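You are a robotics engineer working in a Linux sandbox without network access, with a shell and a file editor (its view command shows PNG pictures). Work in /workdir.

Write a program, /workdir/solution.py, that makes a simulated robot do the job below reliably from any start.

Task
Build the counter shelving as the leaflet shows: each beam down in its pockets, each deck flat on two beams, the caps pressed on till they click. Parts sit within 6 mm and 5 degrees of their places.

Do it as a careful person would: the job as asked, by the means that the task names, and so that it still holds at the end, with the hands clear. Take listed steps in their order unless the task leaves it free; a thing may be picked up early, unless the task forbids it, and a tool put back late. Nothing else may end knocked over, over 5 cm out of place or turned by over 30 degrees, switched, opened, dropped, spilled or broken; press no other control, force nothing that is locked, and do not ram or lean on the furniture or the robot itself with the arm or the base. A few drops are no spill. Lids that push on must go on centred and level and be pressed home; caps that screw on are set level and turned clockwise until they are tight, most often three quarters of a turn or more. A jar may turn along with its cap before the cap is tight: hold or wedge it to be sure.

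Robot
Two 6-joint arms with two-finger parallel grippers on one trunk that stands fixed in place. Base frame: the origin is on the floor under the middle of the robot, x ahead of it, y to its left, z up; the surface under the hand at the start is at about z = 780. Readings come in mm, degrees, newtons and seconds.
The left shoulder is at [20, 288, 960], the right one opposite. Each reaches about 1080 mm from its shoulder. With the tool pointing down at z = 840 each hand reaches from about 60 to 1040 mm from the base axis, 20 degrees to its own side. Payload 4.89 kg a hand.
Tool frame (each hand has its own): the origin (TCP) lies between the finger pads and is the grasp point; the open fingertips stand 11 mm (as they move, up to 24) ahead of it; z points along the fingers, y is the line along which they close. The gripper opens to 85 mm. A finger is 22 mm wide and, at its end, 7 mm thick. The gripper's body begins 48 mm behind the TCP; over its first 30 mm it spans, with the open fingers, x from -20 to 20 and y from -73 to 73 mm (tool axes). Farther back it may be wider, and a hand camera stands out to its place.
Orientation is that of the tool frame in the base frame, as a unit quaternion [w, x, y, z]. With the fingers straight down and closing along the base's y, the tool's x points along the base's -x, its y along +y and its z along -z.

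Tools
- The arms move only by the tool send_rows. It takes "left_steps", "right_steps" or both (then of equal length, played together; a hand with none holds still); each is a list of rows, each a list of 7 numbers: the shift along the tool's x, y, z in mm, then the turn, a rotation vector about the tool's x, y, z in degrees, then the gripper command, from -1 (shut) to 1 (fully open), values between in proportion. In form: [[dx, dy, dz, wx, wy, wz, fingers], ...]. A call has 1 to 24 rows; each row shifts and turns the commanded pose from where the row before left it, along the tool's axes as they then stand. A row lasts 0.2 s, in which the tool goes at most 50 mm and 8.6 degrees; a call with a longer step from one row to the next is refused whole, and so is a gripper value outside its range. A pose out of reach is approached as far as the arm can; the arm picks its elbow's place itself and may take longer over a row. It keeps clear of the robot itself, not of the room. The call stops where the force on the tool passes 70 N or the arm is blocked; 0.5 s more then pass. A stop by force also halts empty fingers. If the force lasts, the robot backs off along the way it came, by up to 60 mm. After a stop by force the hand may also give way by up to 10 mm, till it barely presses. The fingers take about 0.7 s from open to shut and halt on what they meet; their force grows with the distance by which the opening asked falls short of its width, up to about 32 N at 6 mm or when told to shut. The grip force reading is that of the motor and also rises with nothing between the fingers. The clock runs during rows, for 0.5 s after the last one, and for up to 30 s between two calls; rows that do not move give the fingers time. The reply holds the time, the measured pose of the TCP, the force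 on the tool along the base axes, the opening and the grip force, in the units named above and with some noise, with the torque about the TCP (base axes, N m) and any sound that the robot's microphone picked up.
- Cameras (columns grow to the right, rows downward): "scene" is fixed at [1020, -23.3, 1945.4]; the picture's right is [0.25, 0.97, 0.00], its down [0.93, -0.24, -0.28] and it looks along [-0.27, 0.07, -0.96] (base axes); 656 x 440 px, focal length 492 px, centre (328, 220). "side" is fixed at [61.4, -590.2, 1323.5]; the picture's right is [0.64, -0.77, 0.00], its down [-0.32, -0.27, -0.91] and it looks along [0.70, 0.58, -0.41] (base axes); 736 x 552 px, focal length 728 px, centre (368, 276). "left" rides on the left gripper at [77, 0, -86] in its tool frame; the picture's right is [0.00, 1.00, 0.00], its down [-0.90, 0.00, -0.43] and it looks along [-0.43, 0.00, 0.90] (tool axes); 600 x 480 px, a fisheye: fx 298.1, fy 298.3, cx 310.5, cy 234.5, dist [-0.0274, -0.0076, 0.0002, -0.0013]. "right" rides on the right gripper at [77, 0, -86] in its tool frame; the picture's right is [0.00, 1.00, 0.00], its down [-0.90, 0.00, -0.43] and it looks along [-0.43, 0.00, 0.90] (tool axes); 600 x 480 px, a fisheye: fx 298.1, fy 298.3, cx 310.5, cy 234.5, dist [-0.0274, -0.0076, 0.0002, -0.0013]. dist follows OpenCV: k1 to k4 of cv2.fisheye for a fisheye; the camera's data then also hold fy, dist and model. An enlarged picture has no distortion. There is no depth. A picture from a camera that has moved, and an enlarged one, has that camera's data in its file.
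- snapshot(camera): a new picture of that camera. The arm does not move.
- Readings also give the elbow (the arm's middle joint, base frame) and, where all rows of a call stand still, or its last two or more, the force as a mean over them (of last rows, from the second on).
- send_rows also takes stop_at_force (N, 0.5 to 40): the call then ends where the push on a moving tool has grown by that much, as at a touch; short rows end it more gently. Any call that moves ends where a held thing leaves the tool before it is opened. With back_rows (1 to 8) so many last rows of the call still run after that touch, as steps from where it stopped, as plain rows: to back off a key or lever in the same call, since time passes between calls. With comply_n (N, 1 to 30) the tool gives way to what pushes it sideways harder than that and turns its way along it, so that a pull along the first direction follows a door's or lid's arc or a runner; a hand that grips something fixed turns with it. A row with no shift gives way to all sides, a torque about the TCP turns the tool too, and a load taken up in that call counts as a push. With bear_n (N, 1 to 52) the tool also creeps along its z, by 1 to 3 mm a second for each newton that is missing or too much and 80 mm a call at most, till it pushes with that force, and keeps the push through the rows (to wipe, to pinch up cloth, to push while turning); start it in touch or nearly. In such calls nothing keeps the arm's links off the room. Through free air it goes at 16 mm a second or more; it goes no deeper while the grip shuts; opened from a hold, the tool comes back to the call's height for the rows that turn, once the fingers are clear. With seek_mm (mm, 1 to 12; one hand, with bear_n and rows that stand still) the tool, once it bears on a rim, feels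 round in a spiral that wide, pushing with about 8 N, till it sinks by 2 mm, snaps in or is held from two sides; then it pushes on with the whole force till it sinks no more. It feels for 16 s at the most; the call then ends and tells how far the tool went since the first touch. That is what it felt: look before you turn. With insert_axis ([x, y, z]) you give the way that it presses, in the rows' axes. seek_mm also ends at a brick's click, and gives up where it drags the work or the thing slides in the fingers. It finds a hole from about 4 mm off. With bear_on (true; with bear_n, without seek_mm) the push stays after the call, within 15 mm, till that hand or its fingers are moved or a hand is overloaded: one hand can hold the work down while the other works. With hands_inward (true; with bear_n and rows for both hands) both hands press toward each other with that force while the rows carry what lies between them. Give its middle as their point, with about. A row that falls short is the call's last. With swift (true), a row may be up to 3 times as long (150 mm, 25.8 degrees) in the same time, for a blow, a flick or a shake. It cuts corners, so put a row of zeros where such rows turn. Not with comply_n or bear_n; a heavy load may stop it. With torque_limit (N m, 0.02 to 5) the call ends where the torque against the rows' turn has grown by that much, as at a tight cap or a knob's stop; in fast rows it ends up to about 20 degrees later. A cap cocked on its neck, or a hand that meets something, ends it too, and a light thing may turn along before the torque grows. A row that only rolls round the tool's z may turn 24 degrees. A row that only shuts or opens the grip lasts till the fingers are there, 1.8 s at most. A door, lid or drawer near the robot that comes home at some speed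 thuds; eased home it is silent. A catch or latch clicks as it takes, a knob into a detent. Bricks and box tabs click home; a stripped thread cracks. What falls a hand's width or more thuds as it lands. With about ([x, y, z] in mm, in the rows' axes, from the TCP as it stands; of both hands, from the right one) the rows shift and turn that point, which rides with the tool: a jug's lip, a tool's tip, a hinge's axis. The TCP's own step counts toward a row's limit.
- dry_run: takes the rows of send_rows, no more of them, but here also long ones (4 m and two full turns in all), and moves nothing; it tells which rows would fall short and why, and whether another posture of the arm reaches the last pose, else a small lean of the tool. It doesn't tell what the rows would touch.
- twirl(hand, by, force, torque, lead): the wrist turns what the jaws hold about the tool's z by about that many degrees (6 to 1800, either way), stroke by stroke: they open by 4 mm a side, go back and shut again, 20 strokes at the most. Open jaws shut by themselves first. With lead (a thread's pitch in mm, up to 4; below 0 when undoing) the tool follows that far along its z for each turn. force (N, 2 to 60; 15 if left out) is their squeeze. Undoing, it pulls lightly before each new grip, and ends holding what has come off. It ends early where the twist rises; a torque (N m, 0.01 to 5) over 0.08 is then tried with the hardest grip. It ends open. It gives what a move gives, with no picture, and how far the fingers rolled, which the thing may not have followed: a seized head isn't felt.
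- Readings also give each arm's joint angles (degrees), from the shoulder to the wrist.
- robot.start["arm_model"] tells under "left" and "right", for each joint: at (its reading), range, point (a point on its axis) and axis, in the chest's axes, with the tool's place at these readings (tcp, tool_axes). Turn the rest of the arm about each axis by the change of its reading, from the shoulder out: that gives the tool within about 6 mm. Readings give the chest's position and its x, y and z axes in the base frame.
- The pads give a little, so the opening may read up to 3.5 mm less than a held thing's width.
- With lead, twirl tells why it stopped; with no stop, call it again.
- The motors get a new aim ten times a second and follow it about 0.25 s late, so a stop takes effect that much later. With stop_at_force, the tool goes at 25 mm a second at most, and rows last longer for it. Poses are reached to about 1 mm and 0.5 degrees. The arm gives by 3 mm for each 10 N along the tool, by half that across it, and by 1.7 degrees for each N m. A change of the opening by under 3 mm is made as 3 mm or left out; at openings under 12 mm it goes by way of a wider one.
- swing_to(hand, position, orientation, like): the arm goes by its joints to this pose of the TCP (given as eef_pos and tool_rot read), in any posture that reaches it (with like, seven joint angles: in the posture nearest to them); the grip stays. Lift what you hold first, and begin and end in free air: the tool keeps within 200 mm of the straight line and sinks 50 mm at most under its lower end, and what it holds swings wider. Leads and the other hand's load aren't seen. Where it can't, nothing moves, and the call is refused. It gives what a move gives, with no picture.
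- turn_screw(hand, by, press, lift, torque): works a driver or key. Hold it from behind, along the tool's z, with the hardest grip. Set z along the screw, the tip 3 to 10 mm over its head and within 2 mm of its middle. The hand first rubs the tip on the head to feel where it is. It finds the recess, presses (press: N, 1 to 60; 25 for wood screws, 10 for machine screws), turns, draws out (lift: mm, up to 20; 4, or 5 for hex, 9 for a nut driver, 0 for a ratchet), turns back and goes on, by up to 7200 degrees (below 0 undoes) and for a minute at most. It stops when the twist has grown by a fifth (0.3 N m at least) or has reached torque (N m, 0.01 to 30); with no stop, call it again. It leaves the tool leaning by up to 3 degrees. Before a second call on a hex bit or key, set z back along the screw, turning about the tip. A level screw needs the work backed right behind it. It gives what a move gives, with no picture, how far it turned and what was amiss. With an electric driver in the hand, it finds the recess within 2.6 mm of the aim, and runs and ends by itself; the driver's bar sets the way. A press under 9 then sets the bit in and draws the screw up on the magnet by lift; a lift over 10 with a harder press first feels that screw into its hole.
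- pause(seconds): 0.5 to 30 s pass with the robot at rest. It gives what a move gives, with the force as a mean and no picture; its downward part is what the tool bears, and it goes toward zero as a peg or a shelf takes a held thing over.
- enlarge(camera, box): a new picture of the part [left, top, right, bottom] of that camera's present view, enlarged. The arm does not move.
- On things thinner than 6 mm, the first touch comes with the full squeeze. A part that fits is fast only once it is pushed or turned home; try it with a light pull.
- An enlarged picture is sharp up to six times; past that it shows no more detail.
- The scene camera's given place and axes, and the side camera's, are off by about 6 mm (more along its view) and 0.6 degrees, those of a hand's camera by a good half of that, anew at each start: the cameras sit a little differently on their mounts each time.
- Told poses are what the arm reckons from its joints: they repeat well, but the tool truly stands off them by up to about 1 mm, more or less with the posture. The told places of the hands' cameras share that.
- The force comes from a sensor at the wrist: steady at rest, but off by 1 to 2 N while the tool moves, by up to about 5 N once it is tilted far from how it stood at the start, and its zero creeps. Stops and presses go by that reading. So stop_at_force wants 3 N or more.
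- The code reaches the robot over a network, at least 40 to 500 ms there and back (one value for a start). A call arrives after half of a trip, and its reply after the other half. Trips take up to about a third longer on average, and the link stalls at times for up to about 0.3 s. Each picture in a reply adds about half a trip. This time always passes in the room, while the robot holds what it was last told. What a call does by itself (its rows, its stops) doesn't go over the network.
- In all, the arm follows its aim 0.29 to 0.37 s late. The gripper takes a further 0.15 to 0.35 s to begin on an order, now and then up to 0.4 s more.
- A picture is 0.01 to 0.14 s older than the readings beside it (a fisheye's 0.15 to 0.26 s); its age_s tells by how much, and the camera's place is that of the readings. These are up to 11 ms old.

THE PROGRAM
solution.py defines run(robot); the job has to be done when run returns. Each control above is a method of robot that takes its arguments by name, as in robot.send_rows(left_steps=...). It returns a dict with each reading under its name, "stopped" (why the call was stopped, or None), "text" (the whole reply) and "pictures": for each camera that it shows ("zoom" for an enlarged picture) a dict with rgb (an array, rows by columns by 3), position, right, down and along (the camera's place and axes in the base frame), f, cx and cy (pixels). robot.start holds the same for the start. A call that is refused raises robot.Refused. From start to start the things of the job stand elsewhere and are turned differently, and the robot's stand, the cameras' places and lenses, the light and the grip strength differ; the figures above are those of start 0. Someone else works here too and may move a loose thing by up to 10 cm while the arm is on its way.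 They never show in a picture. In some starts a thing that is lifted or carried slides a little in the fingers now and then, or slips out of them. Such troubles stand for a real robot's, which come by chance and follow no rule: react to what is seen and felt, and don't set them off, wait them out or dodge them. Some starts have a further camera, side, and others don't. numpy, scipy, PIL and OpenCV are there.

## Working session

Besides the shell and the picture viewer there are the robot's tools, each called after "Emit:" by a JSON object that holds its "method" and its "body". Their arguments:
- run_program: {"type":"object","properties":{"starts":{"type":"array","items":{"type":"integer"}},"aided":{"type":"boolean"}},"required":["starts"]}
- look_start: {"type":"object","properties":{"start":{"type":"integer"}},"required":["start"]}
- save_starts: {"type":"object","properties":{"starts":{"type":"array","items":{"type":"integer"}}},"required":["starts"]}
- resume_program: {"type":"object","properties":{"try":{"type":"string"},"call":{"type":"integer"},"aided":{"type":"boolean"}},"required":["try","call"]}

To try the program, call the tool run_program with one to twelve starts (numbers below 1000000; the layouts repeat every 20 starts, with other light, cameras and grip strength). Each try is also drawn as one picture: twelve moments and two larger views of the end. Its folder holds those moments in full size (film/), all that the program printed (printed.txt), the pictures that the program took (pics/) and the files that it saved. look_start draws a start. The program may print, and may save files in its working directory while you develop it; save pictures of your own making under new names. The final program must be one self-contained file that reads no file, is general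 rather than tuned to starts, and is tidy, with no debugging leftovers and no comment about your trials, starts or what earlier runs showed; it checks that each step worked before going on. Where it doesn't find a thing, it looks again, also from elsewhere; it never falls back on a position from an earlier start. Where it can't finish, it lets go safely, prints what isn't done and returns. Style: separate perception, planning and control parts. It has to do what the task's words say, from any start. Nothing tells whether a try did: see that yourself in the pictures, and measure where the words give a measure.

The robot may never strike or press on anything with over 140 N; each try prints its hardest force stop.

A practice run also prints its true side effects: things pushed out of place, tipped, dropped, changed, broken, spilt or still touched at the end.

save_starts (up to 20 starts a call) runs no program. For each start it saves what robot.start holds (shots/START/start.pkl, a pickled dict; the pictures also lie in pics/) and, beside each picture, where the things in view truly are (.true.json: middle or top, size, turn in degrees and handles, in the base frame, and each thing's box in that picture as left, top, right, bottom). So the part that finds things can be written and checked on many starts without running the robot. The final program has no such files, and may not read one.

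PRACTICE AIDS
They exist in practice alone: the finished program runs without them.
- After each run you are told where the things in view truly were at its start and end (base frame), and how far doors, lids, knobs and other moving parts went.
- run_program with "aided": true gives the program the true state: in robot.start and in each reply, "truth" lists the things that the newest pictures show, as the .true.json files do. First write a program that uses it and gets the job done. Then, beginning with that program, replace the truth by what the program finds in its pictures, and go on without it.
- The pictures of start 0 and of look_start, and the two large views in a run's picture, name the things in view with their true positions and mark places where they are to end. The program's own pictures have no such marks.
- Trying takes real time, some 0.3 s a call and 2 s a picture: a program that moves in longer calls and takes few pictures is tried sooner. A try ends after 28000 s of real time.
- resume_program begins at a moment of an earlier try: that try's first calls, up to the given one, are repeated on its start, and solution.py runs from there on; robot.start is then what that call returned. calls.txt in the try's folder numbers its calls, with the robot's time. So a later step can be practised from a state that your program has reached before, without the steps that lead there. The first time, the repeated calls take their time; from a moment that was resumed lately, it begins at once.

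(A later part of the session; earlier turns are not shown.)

```bash
cd /workdir; cat src/h_shifts.py; grep -n "STAND" src/c_shapes.py; sed -n '/^def stand_shape/,/^STAND/p' src/c_shapes.py
```

```text
# ---------------------------------------------------------------- planning: drawing a part within reach

PRESS_SPOTS = {POST: [z * Z for z in both(0, 25, 50, 75, 95, 112)], BEAM: [x * X for x in both(0, 35, 70)], CAP: [0 * Z], DECK: []}
PUSH_SPOTS = {POST: [z * Z for z in both(0, 38, 75, 113)], BEAM: [x * X for x in both(0, 70)], CAP: [0 * Z],
              DECK: [(0, y, 20) for y in both(0, 24)] + [(x, y, 2) for x in both(0, 55) for y in both(28)]}
POCKET_SPOTS = [(x, 0, z + LEVEL_PITCH * k) for x in both(17) for z in (-62, -50) for k in range(3)]
END_SPOTS = [(x, 0, z) for x in both(5) for z in both(118)]
GYRATION = {POST: 110.0, BEAM: 80.0, DECK: 70.0, CAP: 12.0}
FINGERTIP_CORNERS = np.vstack([box(11, 6.6, (fingertip(0),) * 2), box(7.5, 12.5, (fingertip(0) - 6,) * 2)])
DRAG_STEP = 15.0


class Drag:
    """A way to move a part along with the hand's tip, pressed on its top or set against its side."""

    def __init__(self, arm, part, tools, end, pressed, goals):
        self.arm, self.part, self.tools, self.end, self.pressed, self.goals, self.cost = arm, part, tools, end, pressed, goals, 0.0


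def trailed(part, contact, step, count):
    """Yields the poses of a part that is drawn along by one point, step by step."""
    T, local = part.T, apply(inv(part.T), contact)
    for _ in range(count):
        point = apply(T, local)
        lever = (point - T[:3, 3]) * (1, 1, 0)
        turn = math.degrees(np.cross(lever, step)[2] / (GYRATION[part.shape] ** 2 + lever @ lever))
        T = pose(point + step, rot(Z, turn)) @ pose(-point) @ T
        yield T


class DragPlanner(Planner):
    """Finds how the shut fingertips can draw a part that no grasp can lift toward a place where one can."""

    tips, presses = FINGERTIP_CORNERS, True

    def marks(self, T):
        corners = self.part.shape.solids[0]
        return apply(T, corners[[0, 7]])[:, :2].ravel()

    def goals(self, poses):
        """The marks of poses, and a toll for lying far out."""
        return np.array([self.marks(T) for T in poses]), np.array([0.8 * max(T[0, 3] - 960, 0) for T in poses])

    def remaining(self, T, goals):
        marks, tolls = goals
        return np.sort(np.linalg.norm(marks - self.marks(T), axis=1) / math.sqrt(2) + tolls)[:4].mean()

    def blocked(self, obstacles):
        """A test of whether the part, moved to another pose, runs into the obstacles or comes close to the clutter."""
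        spheres, clutter = self.part.shape.spheres[::1 + len(self.part.shape.spheres) // 90], self.scene.clutter
        start = moved(self.part.T, spheres)
        slope = np.ptp(np.sort(apply(self.part.T, self.part.shape.solids[0])[:, 2])[:4])
        rise = (slope > 3) * min(slope, MAT_THICKNESS) * Z
        least, berth = np.minimum(obstacles.gaps(start), 0) - 3, np.minimum(clutter.gaps(start), 25) - 5
        return lambda T: (obstacles.gaps(moved(shifted(T, rise), spheres)) < least).any() or (clutter.gaps(moved(T, spheres)) < berth).any()

    def handy_poses(self, side):
        """The nearest poses to its left (1) or right (-1) from which the part can be lifted with ease."""
        part, blocked = self.part, self.blocked(self.fixed)
        grasps = [g for g in grasps_of(part.shape) if (part.T @ g.T)[2, 2] < -0.5 and g.firm(part)]
        grasps = sorted(grasps, key=lambda g: g.cost)[:90]
        poses = [pose(part.at + shift * (1, side, 1), rot(Z, yaw) @ part.T[:3, :3])
                 for shift in sheet((-320, 160), (0, 440), 40) for yaw in range(-120, 121, 20)]
        poses.sort(key=lambda T: self.remaining(part.T, self.goals([T])))

        def handy(T):
            shares = np.linspace(1, 0, 2 + int(gap(part.T, T)[0] / 10), endpoint=False)
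            if blocked(T) or blocked(shifted(T, 45 * Z)) or any(blocked(blend(part.T, T, t)) for t in (0.5, 0.25, *shares)):
                return False
            if self.fixed.clearance(Thing(part.shape, T).spheres() + (0, 0, 5, 0), 3) < 2:
                return False
            there = self.supposing(T)
            easy = (pick for pick in there.reachable(grasps) if pick.cost - pick.grasp.cost < 3 and self.hand_room(shifted(pick.T, 40 * Z), pick.opening) > 9)
            return any(there.complete(pick) and len(pick.lifts) < 3 for pick in itertools.islice(easy, 3))

        return list(itertools.islice(filter(handy, poses[:1200]), 12))

    def contacts(self, fine):
        """The points of the part's surface that it may be taken by, each with the way into the surface."""
        part, found = self.part, {}
        level = [sign * unit(axis * (1, 1, 0)) for axis in part.T[:3, :3].T if abs(axis[2]) < 0.5 for sign in (1, -1)]
        down = [-Z] * self.presses
        rays = [*itertools.product(PRESS_SPOTS[part.shape], down), *itertools.product(PUSH_SPOTS[part.shape], level)]
        if fine and part.shape is POST:
            lengthwise = [way for way in level if abs(way @ part.T[:3, 2]) > 0.7]
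            rays += [*itertools.product(POCKET_SPOTS + END_SPOTS, down), *itertools.product(POCKET_SPOTS, lengthwise)]
        for spot, way in rays:
            outside = apply(part.T, spot) - 35 * way
            depth = Solids([part]).entry(outside, way[None])[0]
            if depth < 35:
                found[tuple(np.round(np.r_[(outside + depth * way) / 8, way]))] = outside + depth * way, way
        return list(found.values())

    def attitudes(self, bearing, way, fine):
        """Ways to hold the tool for a contact that lies at this bearing from the shoulder, each with its cost."""
        choices = (range(-100, 101, 5), (13, 18, 23, 28, 35, 44, 55), both(0, 25, 50, 70, 90)) if fine else \
            (range(-90, 91, 15), (18, 27, 38, 52, 70), both(15, 45, 75))
        for swing, pitch, roll in itertools.product(*choices):
            yield 0.1 * (abs(roll) + abs(pitch - 45)), rot(Z, bearing + swing) @ rot(Y, pitch + 90) @ rot(Z, roll + 180)

    def touches(self, arm, contact, way, fine):
        """Tool poses that set the tip on a point of the surface, each with its cost and the pose just before it."""
        outward, own, pressed, hand = contact - arm.shoulder, Solids([self.part]), way[2] < 0, self.hand(0)
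        front = hand[spatial.distance.cdist(hand[:, :3], self.tips).min(1) < 62]
        for cost, R in self.attitudes(math.degrees(math.atan2(outward[1], outward[0])), way, fine):
            tips = self.tips @ R.T
            T = before = pose(contact - tips[tips[:, 2].argmin()] - 3.0 * (not pressed) * Z, R)
            if arm.kinematics.posture(T) is None or self.hand_room(shifted(T, -20 * way), 0) < -15:
                continue
            if not pressed:
                backs = np.arange(0, 50, 4.0)
                gaps = own.gaps((moved(T, front) - backs[:, None, None] * np.r_[way, 0]).reshape(-1, 4)).reshape(len(backs), -1).min(1)
                T, before = (shifted(T, -backs[np.argmax(gaps > least)] * way) for least in (-1.0, 4.0))
            q = arm.kinematics.posture(before)
            room = -1 if q is None or q[2] < 10 else self.hand_room(before, 0)
            if room > 2 and own.clearance(moved(before, hand), 5) > (-1.5 if pressed else 3.5) and self.space(arm, 0).arm_room(q) > 4:
                yield cost + 2 * room_cost(room) + comfort_cost(q, arm.kinematics) + self.scene.failure_cost(before), arm, before, T

    def ploughing(self):
        """What it costs to move the part from one pose to the next, for shoving other parts, above all away from the arms."""
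        others = Solids([other for other in self.scene.loose if other is not self.part])
        spheres = self.part.shape.spheres[::1 + len(self.part.shape.spheres) // 90]
        least = np.minimum(others.gaps(moved(self.part.T, spheres)), 4) - 2
        outward = unit(min(((self.part.at - arm.shoulder) * (1, 1, 0) for arm in self.arms), key=np.linalg.norm))

        def toll(before, after):
            shoving = spheres[others.gaps(moved(after, spheres)) < least, :3]
            return 6 + 4 * max(((apply(after, shoving) - apply(before, shoving)) @ outward).max(), 0) if len(shoving) else 0
        return toll

    def strokes(self, contact, way, goals):
        """Straight draws of one point that bring the part nearer to the goals: the cost, step, count and end pose."""
        blocked, ploughing, start = self.blocked(self.fixed), self.ploughing(), self.remaining(self.part.T, goals)
        for bearing in range(0, 360, 15):
            step, toll, best, before = DRAG_STEP * rot(Z, bearing) @ X, 0.0, 5.0, self.part.T
            lever = (contact - self.part.at) @ unit(step)
            for count, T in enumerate(trailed(self.part, contact, step, 14), 1):
                gain = start - self.remaining(T, goals)
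                glancing = not way[2] and angle_between(T[:3, :3] @ self.part.T[:3, :3].T @ way, step) > 33
                if gain < best - 25 or glancing or blocked(T):
                    break
                toll, before = toll + ploughing(before, T) + 0.01 * max(-lever, 0), T
                if gain - toll > best:
                    best = gain - toll
                    yield 0.7 * start - best * (0.75 if way[2] else 1), step, count, T

    def new_goals(self):
        return [self.goals(poses) for poses in map(self.handy_poses, (1, -1)) if poses]

    def drag(self, fine=False, mover=None):
        """The draw that gains most, with its cost, or None. It keeps to the goals of the last one while that gains."""
        mover, earlier = mover or self, self.scene.drag_goals.get(self.part)
        return earlier and mover.drag_toward([earlier], fine) or mover.drag_toward(self.new_goals, fine)

    def drag_toward(self, choices, fine):
        options = []
        for contact, way in self.contacts(fine) if choices else ():
            strokes = [(cost, goals, *rest) for goals in choices for cost, *rest in self.strokes(contact, way, goals)]
            touches = sorted((touch for arm in self.arms if strokes for touch in self.touches(arm, contact, way, fine)), key=lambda touch: touch[0])
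            options += [(0.6 * awkward + cost, way[2] < 0, *touch, *stroke)
                        for cost, *stroke in strokes for awkward, *touch in touches[:4] + touches[4::1 + len(touches) // 8]]
        for cost, pressed, arm, before, T, goals, step, count, end in sorted(options, key=lambda option: option[0]):
            # At the limit of reach, what is pushed farther off can't be fetched back.
            if fine and not pressed and step @ (T[:3, 3] - arm.shoulder) > 0 and self.remaining(end, goals) > 60:
                continue
            tools = [before] + [shifted(T, k * step) for k in range(1, count + 1)]
            q = arm.kinematics.posture(tools[-1])
            if q is not None and q[2] > 10 and self.hand_room(tools[-1], 0) > 2 \
                    and self.passable(self.space(arm, 0), [shifted(before, 12 * Z), before, tools[-1], shifted(tools[-1], 12 * Z)], 0, 2):
                return cost, Drag(arm, self.part, tools, end, pressed, goals)
        return None


class HookPlanner(DragPlanner):
    """Finds how the far end of a held beam can draw a part that lies beyond the fingertips."""

    presses = False

    def __init__(self, scene, part, arm, held):
        super().__init__(scene, part, [arm])
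        end = math.copysign(1, held[:3, 0] @ held[:3, 3])
        self.length, self.tips = end * held[:3, 0], apply(held, block((98.5 * end,) * 2, (-1.5, 1.5), (-11, 8)))
        self.spheres = np.vstack([hand_spheres(8), moved(held, BEAM.spheres)])

    def hand(self, opening):
        return self.spheres

    def attitudes(self, bearing, way, fine):
        """A beam that slopes too little rides over the part, and one pushed edgewise swings in the fingers."""
        for swing, pitch, roll in itertools.product(range(-105, 106, 15), (22, 36, 50, 70), range(0, 360, 30)):
            R = rot(Z, bearing + swing) @ rot(Y, pitch + 90) @ rot(Z, roll) @ axes_zy(self.length, Y).T
            along = R @ self.length
            if angle_between(along, -way) > 35:
                yield 25 * abs(unit(np.cross(along, way)) @ R[:, 1]) + 15 * max(-along @ way, 0), R


HOOK_GRASPS = [grasp for end in (1, -1) for grasp in pinches(Y, 8, [-Z], [72 * end * X], [8], [end * tilt for tilt in (15, 38, 58)])]


# ---------------------------------------------------------------- planning: the next move

def next_move(scene, arms, parts):
    """What is best done next with one of these parts: a pick to build it in or to lay it elsewhere, or a drag; or None."""
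    planners = [DragPlanner(scene, part, arms) for part in parts]

    def direct(planner):
        # Beams that lie on their side suit only some of the slots, so they are used when they can be.
        plan = planner.direct(grasps_of(planner.part.shape))
        return plan and (plan[0] - 30 * (planner.part.shape is BEAM and planner.part.T[2, 2] < 0.7), plan[1])

    def removal(planner):
        shape = planner.part.shape
        plan = planner.removal(grasps_of(shape)) or planner.removal(skew_grasps_of(shape))
        return plan and (plan[0] + 45, plan[1])

    def drag(planner):
        plan = planner.drag()
        return plan and (90 + 0.01 * plan[0], plan[1])

    cost, move = np.inf, None
    for kind, least in ((direct, 0), (removal, 50), (drag, 95)):
        if cost > least:
            cost, move = min([(cost, move), *filter(None, map(kind, planners))], key=lambda plan: plan[0])
    if move:
        move.cost = cost
    return move


def hook_pick(scene, arms, part):
    """The best pick of a beam by its end with which the part can then be drawn nearer, or None."""
    planner, drags, best = DragPlanner(scene, part, arms), {}, (np.inf, None)
    for fetcher in (Planner(scene, beam, arms) for beam in scene.loose if beam.shape is BEAM):
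        for pick in fetcher.picks(HOOK_GRASPS):
            hold = pick.arm, *np.round(pick.grasp.held[:3, 3])
            if hold not in drags:
                drags[hold] = planner.drag(True, HookPlanner(scene, part, pick.arm, pick.grasp.held))
            if drags[hold] and drags[hold][0] + pick.cost < best[0] and fetcher.complete(pick):
                best = drags[hold][0] + pick.cost, pick
    return best[1]


def in_the_way(scene, parts):
    """The other loose parts that lie close to these."""
    wanted = Solids(parts)
    return [other for other in scene.loose if other not in parts and wanted.clearance(other.spheres()) < 25]


def fingertip_press(scene, arms, point):
    """The arm and the tool pose that best set the shut fingertips on a point from above."""
    options = []
    for arm, yaw in itertools.product(arms, range(0, 360, 30)):
        T = pose(point + fingertip(0) * Z, rot(Z, yaw) @ rot(Y, 180))
        q = arm.kinematics.posture(T)
        if q is not None and Space(arm.kinematics, scene.solids(), arm.parked_other, 0).room(arm.kinematics.posture(shifted(T, 9 * Z))) > 5:
            options.append((comfort_cost(q, arm.kinematics) + 0.01 * sweep(arm.resting, q) + scene.failure_cost(T), arm, T))
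    if not options:
        raise Trouble("no hand can press there")
    return min(options, key=lambda option: option[0])[1:]
192:STAND_HALF_WIDTH, STAND_PANEL, STAND_FOLD = 210.0, 299.0, rot(Y, -60.4)
197:    panel = block((0, STAND_PANEL), (-STAND_HALF_WIDTH, STAND_HALF_WIDTH), (-3, 0)) @ STAND_FOLD.T + 2.5 * Z
198:    plate = block((0, 192), (-STAND_HALF_WIDTH, STAND_HALF_WIDTH), (-1, 3))
207:BASE, TRAY, STAND = base_shape(), tray_shape(), stand_shape()
def stand_shape():
    """The leaflet's stand. Origin in the middle of its fold, x along its foot plate."""
    panel = block((0, STAND_PANEL), (-STAND_HALF_WIDTH, STAND_HALF_WIDTH), (-3, 0)) @ STAND_FOLD.T + 2.5 * Z
    plate = block((0, 192), (-STAND_HALF_WIDTH, STAND_HALF_WIDTH), (-1, 3))
    gusset = np.array([(x, y, z) for pair in (((0, 0), (120, 208)), ((180, 0), (123, 208))) for y in (-1.5, 1.5) for x, z in pair])
    shape = Shape("stand", [panel, plate, gusset + 126 * Y, gusset - 126 * Y], 14.0, [np.eye(3)])
    shape.outline(panel, LIGHT)
    shape.outline(plate, LIGHT)
    return shape


POST, BAR, BEAM, DECK, CAP = post_shape(), bar_shape(), beam_shape(), deck_shape(), cap_shape()
BASE, TRAY, STAND = base_shape(), tray_shape(), stand_shape()
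LENGTHS = {POST: Z, BEAM: X}
MATS, FITTINGS = Shape("mats", TRAY.solids[:3]), Shape("fittings", TRAY.solids[3:])

MAX_OPENING = 85.0
CAMERA_MOUNT = pose((77, 0, -86), np.column_stack([Y, (-0.9027, 0, -0.4303), (-0.4303, 0, 0.9027)]))


def fingertip(opening):
    """How far the fingertips stand ahead of the TCP."""
    return 24.5 - 57.0 + math.sqrt(57.0 ** 2 - (opening / 2 - 5.2) ** 2) + 0.5 * opening / MAX_OPENING


def hand_blocks(opening):
    """The gripper's pieces, each with the radius of the spheres that fill it."""
    half, tip = opening / 2, fingertip(opening)
    elbow, elbow_z = 61 + 12 * math.sin(opening / MAX_OPENING * math.pi / 2), -61 - 0.3 * opening
    pieces = [(box(20, 42, (-100, -47)), 14), (block((-55, -30), (-17, 17), (-119, -81)), 12),
              (block((64, 97), (-15, 15), (-115, -82)), 14), (block((37, 68), (-6, 6), (-124, -102)), 6)]
    for s in (-1, 1):
        middle = (half + 29 + elbow) / 2
        pieces += [(block((-11, 11), (s * half, s * (half + 6.6)), (tip - 37.5, tip)), 3.3),
                   (block((-7.5, 7.5), (s * (half + 5), s * (half + 12.5)), (tip - 40, tip - 6)), 3.8),
                   (block((-19, 19), (s * (half + 1), s * (half + 30)), (tip - 54, tip - 38)), 8),
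                   (block((-15, 15), (s * (middle - 18), s * (middle + 4)), (elbow_z + 6, tip - 50)), 9),
                   (block((-15, 15), (s * 40, s * elbow), (elbow_z - 12, elbow_z + 12)), 10)]
    return pieces


@functools.lru_cache(None)
def hand_spheres(opening):
    body = [[0, 0, z, 39.0] for z in np.linspace(-125, -262, 8)] + [[0, 0, -108, 30.0]]
    return np.vstack([fill(c, r) for c, r in hand_blocks(opening)] + [body])


@functools.lru_cache(None)
def hand_shape(opening):
    """The gripper as something that hides things in pictures."""
    links = [block((-20, 20), (s * 6, s * (opening / 2 + 10)), (-50, fingertip(opening) - 38)) for s in (-1, 1)]
    return Shape("hand", [c for c, _ in hand_blocks(opening)] + links + [box(39, 39, (-300, -100))])


def finger_shape():
    """The edges of the wide open pads that the hand's own camera sees."""
    shape = Shape("fingers", [box(1, 1, (-60, -58))], 1.5)
    half, tip, back = 42.6, 11.1, -26.35
    for s in (-1, 1):
        rubber, inner, outer = s * half, s * (half + 1.31), s * (half + 6.43)
        for a, b, face, out, contrast in (
                ((11, inner, back + 2), (11, inner, back + 29), X, -s * Y, LIGHT),
                ((11, outer, back + 2), (11, outer, back + 20), X, s * Y, LIGHT),
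                ((7, inner + 0.5 * s, back), (7, inner + 3.5 * s, back), -Z, -X, LIGHT),
                ((7.5, inner, back), (10.7, inner, back), -Z, -s * Y, LIGHT),
                ((-11.1, rubber, back + 3), (-11.1, rubber, back + 28), -s * Y, -X, DARK),
                ((-6, rubber, tip), (6, rubber, tip), -s * Y, Z, DARK)):
            shape.line(a, b, face, face, out, contrast, False)
    return shape


class Thing:
    """A shape at a pose in the base frame."""

    def __init__(self, shape, T, score=1.0, support=0.0):
        self.shape, self.T, self.score, self.support, self.merit = shape, T, score, support, score

    @property
    def at(self):
        return self.T[:3, 3]

    def planes(self):
        normals = self.shape.planes[..., :3] @ self.T[:3, :3].T
        return np.concatenate([normals, self.shape.planes[..., 3:] + (normals @ self.at)[..., None]], -1)

    def corners(self):
        return apply(self.T, self.shape.solids.reshape(-1, 3))

    def spheres(self):
        return moved(self.T, self.shape.spheres)


def joined(things):
    """Several things as a rigid one, in the frame of the first."""
    offsets = [inv(things[0].T) @ thing.T for thing in things]
    shape = Shape("shelving", np.concatenate([apply(T, thing.shape.solids) for T, thing in zip(offsets, things)]))
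    for T, thing in zip(offsets, things):
        edges = thing.shape.edges.copy()
        edges[:, :15] = (edges[:, :15].reshape(-1, 3) @ T[:3, :3].T).reshape(-1, 15)
        edges[:, :3] += T[:3, 3]
        shape.edges = np.vstack([shape.edges, edges])
    return Thing(shape, things[0].T)


def moved(T, spheres):
    return np.column_stack([apply(T, spheres[:, :3]), spheres[:, 3]])


class Solids:
    """Things merged for distance and line-of-sight questions."""

    def __init__(self, things, clutter=None):
        self.clutter = clutter
        self.planes = np.concatenate([t.planes() for t in things]) if things else np.zeros((0, 6, 4))

    @staticmethod
    def distances(planes, points):
        d = (points @ planes[..., :3].reshape(-1, 3).T - planes[..., 3].ravel()).reshape(len(points), -1, 6)
        outside = np.maximum(d, 0)
        return np.sqrt(np.einsum("ijk,ijk->ij", outside, outside)) + np.minimum(d.max(2), 0)

    def near(self, points, reach):
        middle = (points.min(0) + points.max(0)) / 2
        reach += np.linalg.norm(points - middle, axis=1).max()
        return self.planes[self.distances(self.planes, middle[None])[0] < reach] if len(self.planes) else self.planes

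    def clearance(self, spheres, enough=30.0):
        """Least distance between the spheres and the solids, counted up to enough."""
        enough = min(enough, self.clutter.clearance(spheres)) if self.clutter else enough
        planes = self.near(spheres[:, :3], spheres[:, 3].max() + max(enough, 0))
        if not len(planes):
            return enough
        return min(enough, float((self.distances(planes, spheres[:, :3]).min(1) - spheres[:, 3]).min()))

    def gaps(self, spheres):
        """Distance of each sphere from the solids, counted up to 30."""
        planes = self.near(spheres[:, :3], 45.0)
        return self.distances(planes, spheres[:, :3]).min(1) - spheres[:, 3] if len(planes) else np.full(len(spheres), 30.0)

    def entry(self, eye, rays, skin=0.0):
        """At what multiple of each ray it first enters a solid that is shrunk by skin; infinite if never."""
        if not len(self.planes) or not len(rays):
            return np.full(len(rays), np.inf)
        normals = self.planes[..., :3].reshape(-1, 3)
        rate = rays @ normals.T
        rate[np.abs(rate) < 1e-9] = 1e-9
        t = (self.planes[..., 3].ravel() - skin - normals @ eye) / rate
        enter = np.where(rate < 0, t, 0).reshape(len(rays), -1, 6).max(2)
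        leave = np.where(rate > 0, t, np.inf).reshape(len(rays), -1, 6).min(2)
        return np.where((enter > 0) & (enter < leave), enter, np.inf).min(1)

    def hide(self, eye, points):
        return self.entry(eye, points - eye, 0.4) < 1
```

View /workdir/tmp/m1.png

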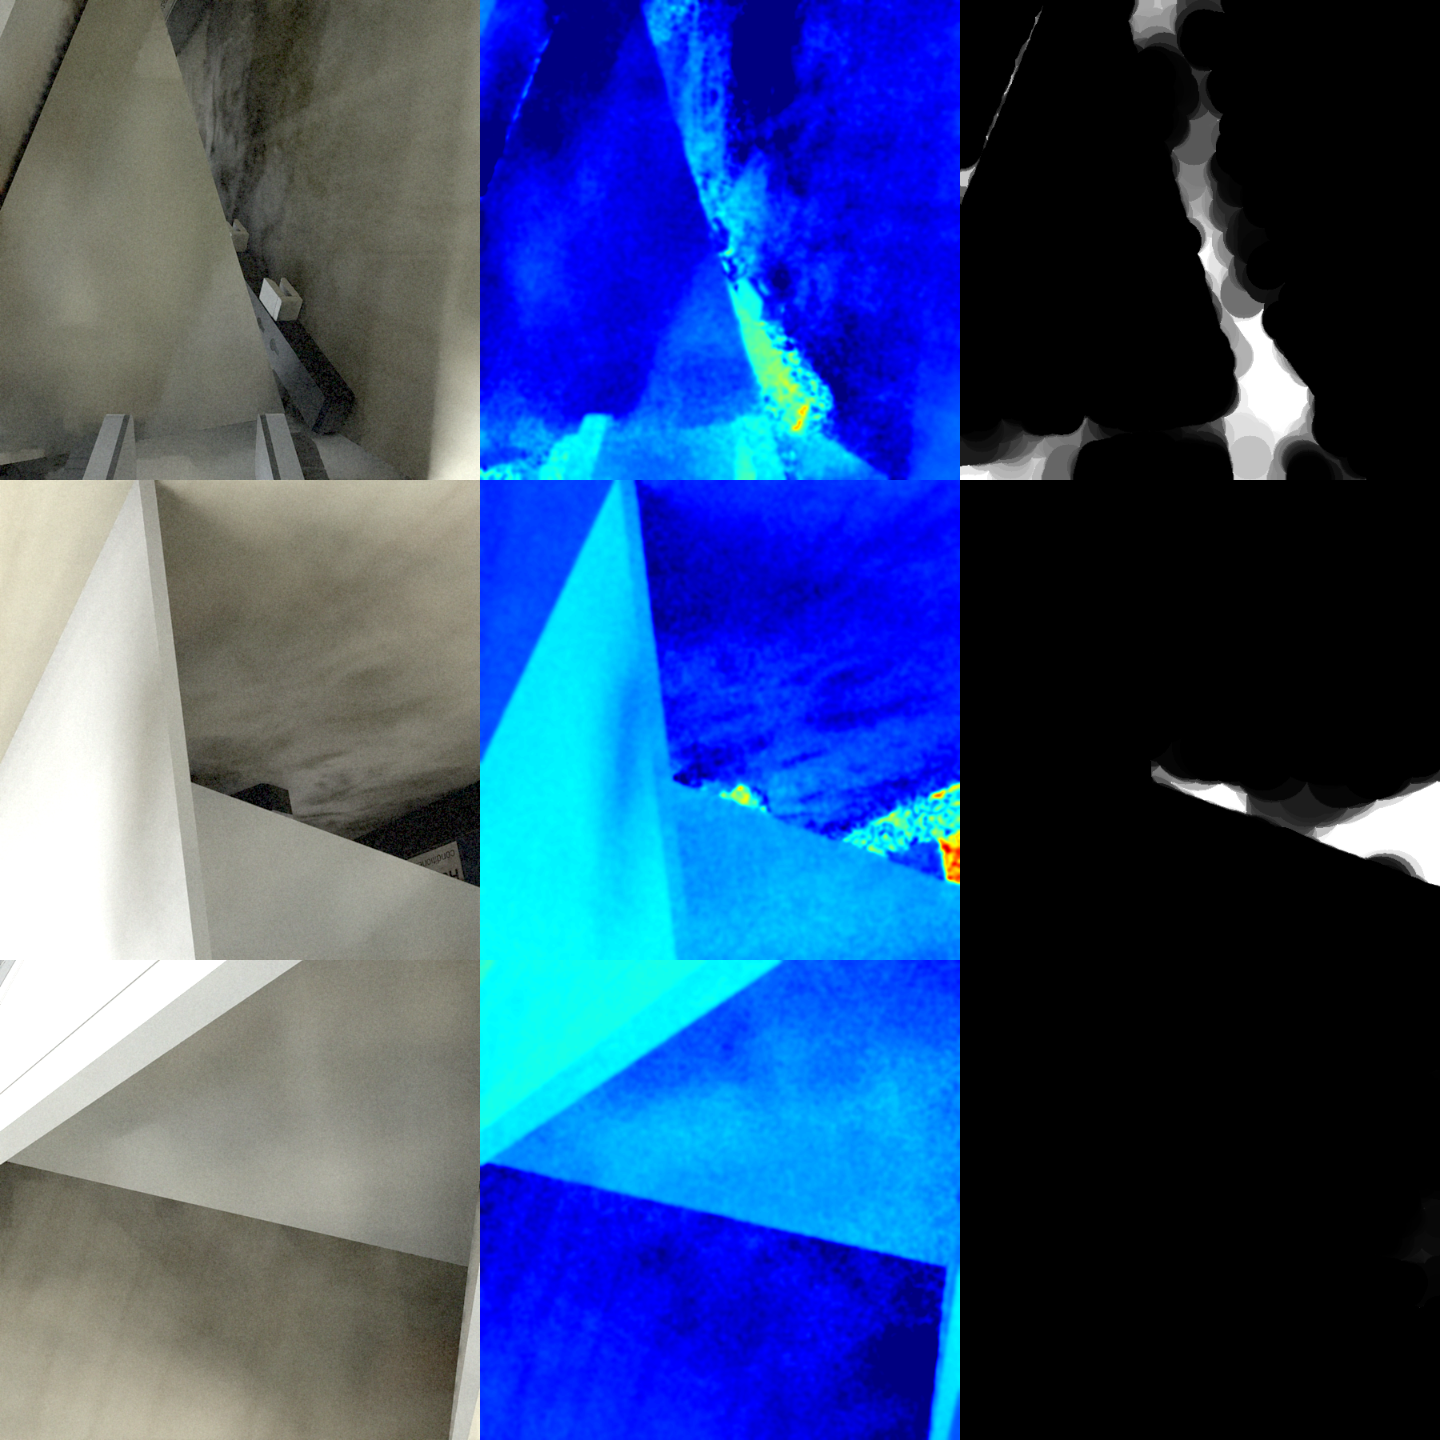

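```bash
cd /workdir/tmp; cat plan0.py; cat ../src/g_paths.py ../src/b_kinematics.py; ls ../runs/030_start107/*.pkl | grep state | tr '\n' ' '; ls ../runs/030_start119/*.pkl | grep state | tr '\n' ' '
```

```text
from data import *
from t13 import SH
START=pickle.load(open('/workdir/shots/0/start.pkl','rb'))
class A:
    def __init__(s,side):
        s.side=side; s.kinematics=Kinematics(side,START); s.shoulder=s.kinematics.base*s.kinematics.flip
    def parked(s):
        T=pose((400,-450*s.kinematics.flip[1],1150),np.diag([-1.,1,-1])); q=next(q for q in s.kinematics.inverse(T) if q[4]>14)
        return np.vstack([*link_spheres(s.kinematics.chain(q)[1]),moved(T,hand_spheres(85))[::4]])
ARMS=[A('right'),A('left')]
ARMS[0].parked_other,ARMS[1].parked_other=ARMS[1].parked(),ARMS[0].parked()
def scene_of(k):
    f=f'cal/c{k}.pkl'
    W=[Thing(SH[a],T,s) for a,T,s in pickle.load(open(f'cal/w{k}.pkl','rb'))]
    W=[t for t in W if t.at[0]>560]
    if not os.path.exists(f):
        views,truth,cams=load(k); learn_table_tone(views); pickle.dump((Clutter(views,W,W[1]),truth),open(f,'wb'))
    sc=Scene(W[1],W[0],W[2]); sc.loose=W[3:]; sc.clutter,truth=pickle.load(open(f,'rb'))
    for x in truth:
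        if 'ving post' in x['name'] and min(np.linalg.norm(t.at-x['centre']) for t in sc.loose)>20:
            sc.loose.append(Thing(POST,pose(x['centre'],rot(Z,x['yaw']+90)@LYING_POST)))
    sc.clutter.taken=sc.clutter.distance<0; sc.clutter.leave_out(sc.things())
    return sc
def say(t):
    R=t.T[:3,:3]; return f'{t.at.round().astype(int)} az{math.degrees(math.atan2(R[1,2],R[0,2])):.0f} el{math.degrees(math.asin(R[2,2])):.0f} roll{math.degrees(math.asin(min(1,abs(R[2,0])))):.0f}'
def job(k):
    sc=scene_of(k); msg=f'== {k} stand pitch {turn_of(sc.stand.T[:3,:3])[1]:.0f} y{sc.stand.at[1]:.0f}\n'; slots=leaflet()[0]
    while slots:
        opts=[]; t0=time.time()
        for p in [t for t in sc.loose if t.shape is POST]:
            pl=Planner(sc,p); d=pl.direct(pl.picks(ARMS,grasps_of(POST)),slots)
            if d: opts.append(d)
        if not opts: break
        pick,pc=min(opts,key=lambda d:d[0].cost+d[1].cost); g=pick.grasp
        msg+=f'  {say(pick.part)} {pick.arm.side} w{g.width} z{g.spot[2]:.0f} tilt{math.degrees(math.asin(-g.T[2,2])):.0f} -> {pc.slot} cost {pick.cost:.0f}+{pc.cost:.0f} lifts{len(pick.lifts)} {time.time()-t0:.0f}s\n'
        sc.loose.remove(pick.part); slots.remove(pc.slot); sc.built[pc.slot]=Thing(POST,pc.poses[-1])
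    for p in [t for t in sc.loose if t.shape is POST]:
        t0=time.time(); pl=Planner(sc,p); a=pl.picks(ARMS,grasps_of(POST)); b=pl.picks(ARMS,skew_grasps_of(POST))
        msg+=f'  LEFT {say(p)} picks {len(a)} ok {sum(pl.complete(x) for x in a[:8])} skew {len(b)} ok {sum(pl.complete(x) for x in b[:8])} {time.time()-t0:.0f}s\n'
    return msg
if __name__=='__main__':
    from multiprocessing import Pool
    cv2.setNumThreads(1); t0=time.time(); print([len(grasps_of(s)) for s in(POST,BEAM,DECK,CAP)],len(skew_grasps_of(POST)),time.time()-t0)
    for m in Pool(2).imap(job,[int(a) for a in sys.argv[1:]] or [k for k in KS if k!=14]): print(m,end='',flush=True)


# ---------------------------------------------------------------- planning: free space and paths

def strung(a, b, radius, count):
    return np.column_stack([np.linspace(a, b, count), np.full(count, radius)])


def link_spheres(joints):
    """Spheres round the upper arm and forearm, and round the wrist."""
    base, elbow, wrist, flange, n, k = joints
    limbs = [strung(base + 138 * n, elbow + 138 * n, 58, 8), strung(elbow, elbow + 138 * n, 60, 3),
             strung(elbow + 7 * n, wrist + 7 * n, 44, 9)]
    hub = flange - 100 * k
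    return np.vstack(limbs), np.vstack([strung(wrist - 14 * n, hub, 43, 5), strung(hub - 12 * k, flange + 8 * k, 42, 4)])


class Space:
    """The room that one arm has among things and the other arm, with a load in its hand or without."""

    def __init__(self, kinematics, solids, other_arm, opening, load=None):
        self.kinematics, self.solids, self.other_arm = kinematics, solids, other_arm
        self.posture, self.hand = kinematics.posture, hand_spheres(max(round(opening), 0))
        self.load = None if load is None else load.spheres()

    def hand_room(self, T, enough=30.0):
        return self.solids.clearance(moved(T, self.hand), enough)

    def load_room(self, T, enough=30.0):
        return enough if self.load is None else self.solids.clearance(moved(T, self.load), enough)

    def arm_room(self, q, enough=30.0):
        """Clearance of the links from things, and of the whole arm from the robot."""
        T, joints = self.kinematics.chain(q)
        limbs, wrist = link_spheres(joints)
        room = min(self.solids.clearance(limbs[8:], enough + 5), self.solids.clearance(wrist, enough + 5)) - 5
        front = moved(T, self.hand[::3] if self.load is None else np.vstack([self.hand[::3], self.load[::3]]))
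        room = min(room, sphere_gap(front, limbs) - 5)
        return min(room, sphere_gap(np.vstack([front, limbs, wrist]), self.other_arm) - 8)

    def room(self, q, enough=30.0):
        T = self.kinematics.forward(q)
        return min(self.hand_room(T, enough), self.load_room(T, enough), self.arm_room(q, enough))

    def line(self, A, B, step=8.0):
        """Postures along a straight move of the tool, or None if the arm can't follow it."""
        distance, angle = gap(A, B)
        postures = []
        for t in np.linspace(0, 1, 2 + int(max(distance, 4 * angle) / step)):
            q = self.posture(blend(A, B, t))
            if q is None or postures and np.abs(q - postures[-1]).max() > 25:
                return None
            postures.append(q)
        return postures

    def exit(self, T, need=14.0):
        """The pose to which a short straight move leads from a tight place into the most room, up to need."""
        q = self.posture(T)
        best, most = T, need if q is None else self.room(q)
        least = min(most, 2.0) - 1
        back, home = -T[:3, 2], unit((self.kinematics.base * self.kinematics.flip - T[:3, 3]) * (1, 1, 0))
        for way in (back, Z, unit(back + Z), unit(back * (1, 1, 0) + 0.2 * Z), unit(home + Z), home, Y, -Y):
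            for far in np.arange(6, 150, 6.0) if most < need else ():
                q = self.posture(shifted(T, far * way))
                room = least - 1 if q is None else self.room(q)
                if room > most + 1:
                    best, most = shifted(T, far * way), room
                if room < least or most >= need:
                    break
        return best

    def free(self, a, b, need):
        """Whether the joints can go straight from a to b; steps as far as the clearance allows."""
        length = max(sweep(a, b), 1e-6)
        done = 0.0
        while done < length:
            room = self.room(a + (b - a) * done / length, 60.0)
            if room < need:
                return False
            done += max(room - need / 2, 5.0) * 1.3
        return True

    def path(self, start, goal, need=12.0):
        """Postures that lead from start to goal, or None."""
        need = max(min(need, self.room(start) - 1, self.room(goal) - 1), -1.0)
        if self.free(start, goal, need):
            return [start, goal]
        for height in (60, 130, 220):
            points = [start, self.raised(start, height), self.raised(goal, height), goal]
            if all(self.free(a, b, need) for a, b in zip(points, points[1:])):
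                return self.shortened(points, need)
        points = self.explore(start, goal, need)
        return points and self.shortened(points, need)

    def raised(self, q, height):
        T = self.kinematics.forward(q)
        inward = unit((self.kinematics.base * self.kinematics.flip - T[:3, 3]) * (1, 1, 0))
        options = (self.posture(shifted(T, height * Z + back * inward)) for back in (0, 40, 100, 180))
        return next((p for p in options if p is not None and p[2] > 20), q)

    def explore(self, start, goal, need, rounds=700):
        """Grows a tree from each end until they meet."""
        trees, rng = [([start], [-1]), ([goal], [-1])], np.random.default_rng(0)
        low = np.maximum(np.minimum(start, goal) - (30, 35, 35, 50, 45, 60), self.kinematics.LOW)
        high = np.minimum(np.maximum(start, goal) + (30, 15, 45, 50, 45, 60), self.kinematics.HIGH)
        low[4] = max(low[4], 16)

        def grow(tree, target, reach):
            nodes, parents = tree
            nearest = int(np.argmin(sweep(np.array(nodes), target)))
            q = nodes[nearest] + (target - nodes[nearest]) * min(1, reach / max(sweep(nodes[nearest], target), 1e-6))
            if self.room(q) < need or not self.free(nodes[nearest], q, need):
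                return False
            nodes.append(q)
            parents.append(nearest)
            return True

        def branch(tree):
            chain, i = [], len(tree[0]) - 1
            while i >= 0:
                chain.append(tree[0][i])
                i = tree[1][i]
            return chain

        for turn in range(rounds):
            one, other = trees[turn % 2], trees[1 - turn % 2]
            if grow(one, rng.uniform(low, high), rng.choice((40, 150))) and grow(other, one[0][-1], 1e6):
                return branch(trees[0])[::-1] + branch(trees[1])[1:]
        return None

    def shortened(self, points, need):
        for _ in range(2):
            points = [p for a, b in zip(points, points[1:]) for p in (a, (a + b) / 2)] + points[-1:]
            kept, i = [points[0]], 0
            while i < len(points) - 1:
                i = next(j for j in range(len(points) - 1, i, -1) if j == i + 1 or self.free(points[i], points[j], need))
                kept.append(points[i])
            points = kept[::-1]
        return points


def sweep(a, b):
    """About how far (mm) the hand and its load move between two postures."""
    d = np.radians(b - a)
    pitch = d[..., 1] + d[..., 2] - d[..., 3]
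    return np.sqrt((850 * d[..., 0]) ** 2 + (430 * d[..., 1]) ** 2 + (400 * (d[..., 1] + d[..., 2])) ** 2
                   + (330 * pitch) ** 2 + (300 * d[..., 4]) ** 2 + (160 * d[..., 5]) ** 2)


def sphere_gap(a, b):
    return float((spatial.distance.cdist(a[:, :3], b[:, :3]) - a[:, 3:] - b[:, 3]).min())


# ---------------------------------------------------------------- arm kinematics

class Kinematics:
    """Closed-form model of one arm. The left arm is the right one's mirror image."""

    UPPER, FORE, OFFSET, WRIST, HAND = 425.0, 392.0, 134.0, 100.0, 242.0
    LOW = np.array([-168.0, -93.0, 6.0, -63.0, -167.0, -172.0])
    HIGH = np.array([168.0, 110.0, 161.0, 270.0, 167.0, 172.0])

    def __init__(self, side, start):
        self.flip = np.array([1.0, 1.0 if side == "right" else -1.0, 1.0])
        self.base = (np.array(start["arm_model"][side]["point"][0]) + start["chest position"]) * self.flip

    def chain(self, q):
        """Tool pose, and the joint points with the directions n (pitch axes) and k (wrist link)."""
        a, b, c, d, e, f = np.radians(q)
        u, n = np.array([math.cos(a), math.sin(a), 0.0]), np.array([-math.sin(a), math.cos(a), 0.0])
        t = b + c - d + math.pi / 2
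        elbow = self.base + self.UPPER * (math.sin(b) * u + math.cos(b) * Z)
        wrist = elbow + self.FORE * (math.sin(b + c) * u + math.cos(b + c) * Z)
        k = math.sin(t) * u + math.cos(t) * Z
        across = math.cos(t) * u - math.sin(t) * Z
        flange = wrist + self.OFFSET * n + self.WRIST * k
        z = math.cos(e) * n + math.sin(e) * across
        side = math.cos(e) * across - math.sin(e) * n
        x, y = -math.cos(f) * k - math.sin(f) * side, math.sin(f) * k - math.cos(f) * side
        m = self.flip
        T = pose((flange + self.HAND * z) * m, np.column_stack([x * m, y * m * m[1], z * m]))
        return T, [v * m for v in (self.base, elbow, wrist, flange, n, k)]

    def forward(self, q):
        return self.chain(q)[0]

    def inverse(self, T):
        """The joint angles (up to two wrist postures) that reach a tool pose."""
        m = self.flip
        p, x, z = T[:3, 3] * m, T[:3, 0] * m, T[:3, 2] * m
        dx, dy, dz = p - self.HAND * z - self.base
        if dx * dx + dy * dy < (self.OFFSET + 20) ** 2:
            return []
        r = math.sqrt(dx * dx + dy * dy - self.OFFSET ** 2)
        a = math.atan2(dy, dx) - math.atan2(self.OFFSET, r)
        u, n = np.array([math.cos(a), math.sin(a), 0.0]), np.array([-math.sin(a), math.cos(a), 0.0])
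        found = []
        for sign in (1.0, -1.0):
            e = sign * math.acos(np.clip(z @ n, -1, 1))
            t = math.atan2(-z[2] * sign, (z @ u) * sign)
            ru, rz = r - self.WRIST * math.sin(t), dz - self.WRIST * math.cos(t)
            cosine = (ru * ru + rz * rz - self.UPPER ** 2 - self.FORE ** 2) / (2 * self.UPPER * self.FORE)
            if abs(cosine) > 1:
                continue
            c = math.acos(cosine)
            b = math.atan2(ru, rz) - math.atan2(self.FORE * math.sin(c), self.UPPER + self.FORE * cosine)
            k = math.sin(t) * u + math.cos(t) * Z
            side = math.cos(e) * (math.cos(t) * u - math.sin(t) * Z) - math.sin(e) * n
            q = np.degrees([a, b, c, b + c + math.pi / 2 - t, e, math.atan2(-x @ side, -x @ k)])
            q[3] = (q[3] + 76.5) % 360 - 76.5
            if np.all(q >= self.LOW) and np.all(q <= self.HIGH):
                found.append(q)
        return found

    def posture(self, T):
        """Joint angles for a tool pose, with the wrist on the side that all paths keep to; None if out of reach."""
        return next((q for q in self.inverse(T) if q[4] > 14), None)
../runs/030_start107/state_c125.pkl ../runs/030_start107/state_c146.pkl ../runs/030_start107/state_c171.pkl ../runs/030_start107/state_c184.pkl ../runs/030_start107/state_c230.pkl ../runs/030_start107/state_c276.pkl ../runs/030_start107/state_c36.pkl ../runs/030_start107/state_c365.pkl ../runs/030_start107/state_c377.pkl ../runs/030_start107/state_c388.pkl ../runs/030_start107/state_c435.pkl ../runs/030_start107/state_c491.pkl ../runs/030_start107/state_c601.pkl ../runs/030_start107/state_c636.pkl ../runs/030_start107/state_c648.pkl ../runs/030_start107/state_c69.pkl ../runs/030_start107/state_c736.pkl ../runs/030_start107/state_c90.pkl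 ../runs/030_start119/state_c110.pkl ../runs/030_start119/state_c138.pkl ../runs/030_start119/state_c182.pkl ../runs/030_start119/state_c226.pkl ../runs/030_start119/state_c270.pkl ../runs/030_start119/state_c314.pkl ../runs/030_start119/state_c44.pkl ../runs/030_start119/state_c73.pkl 
```

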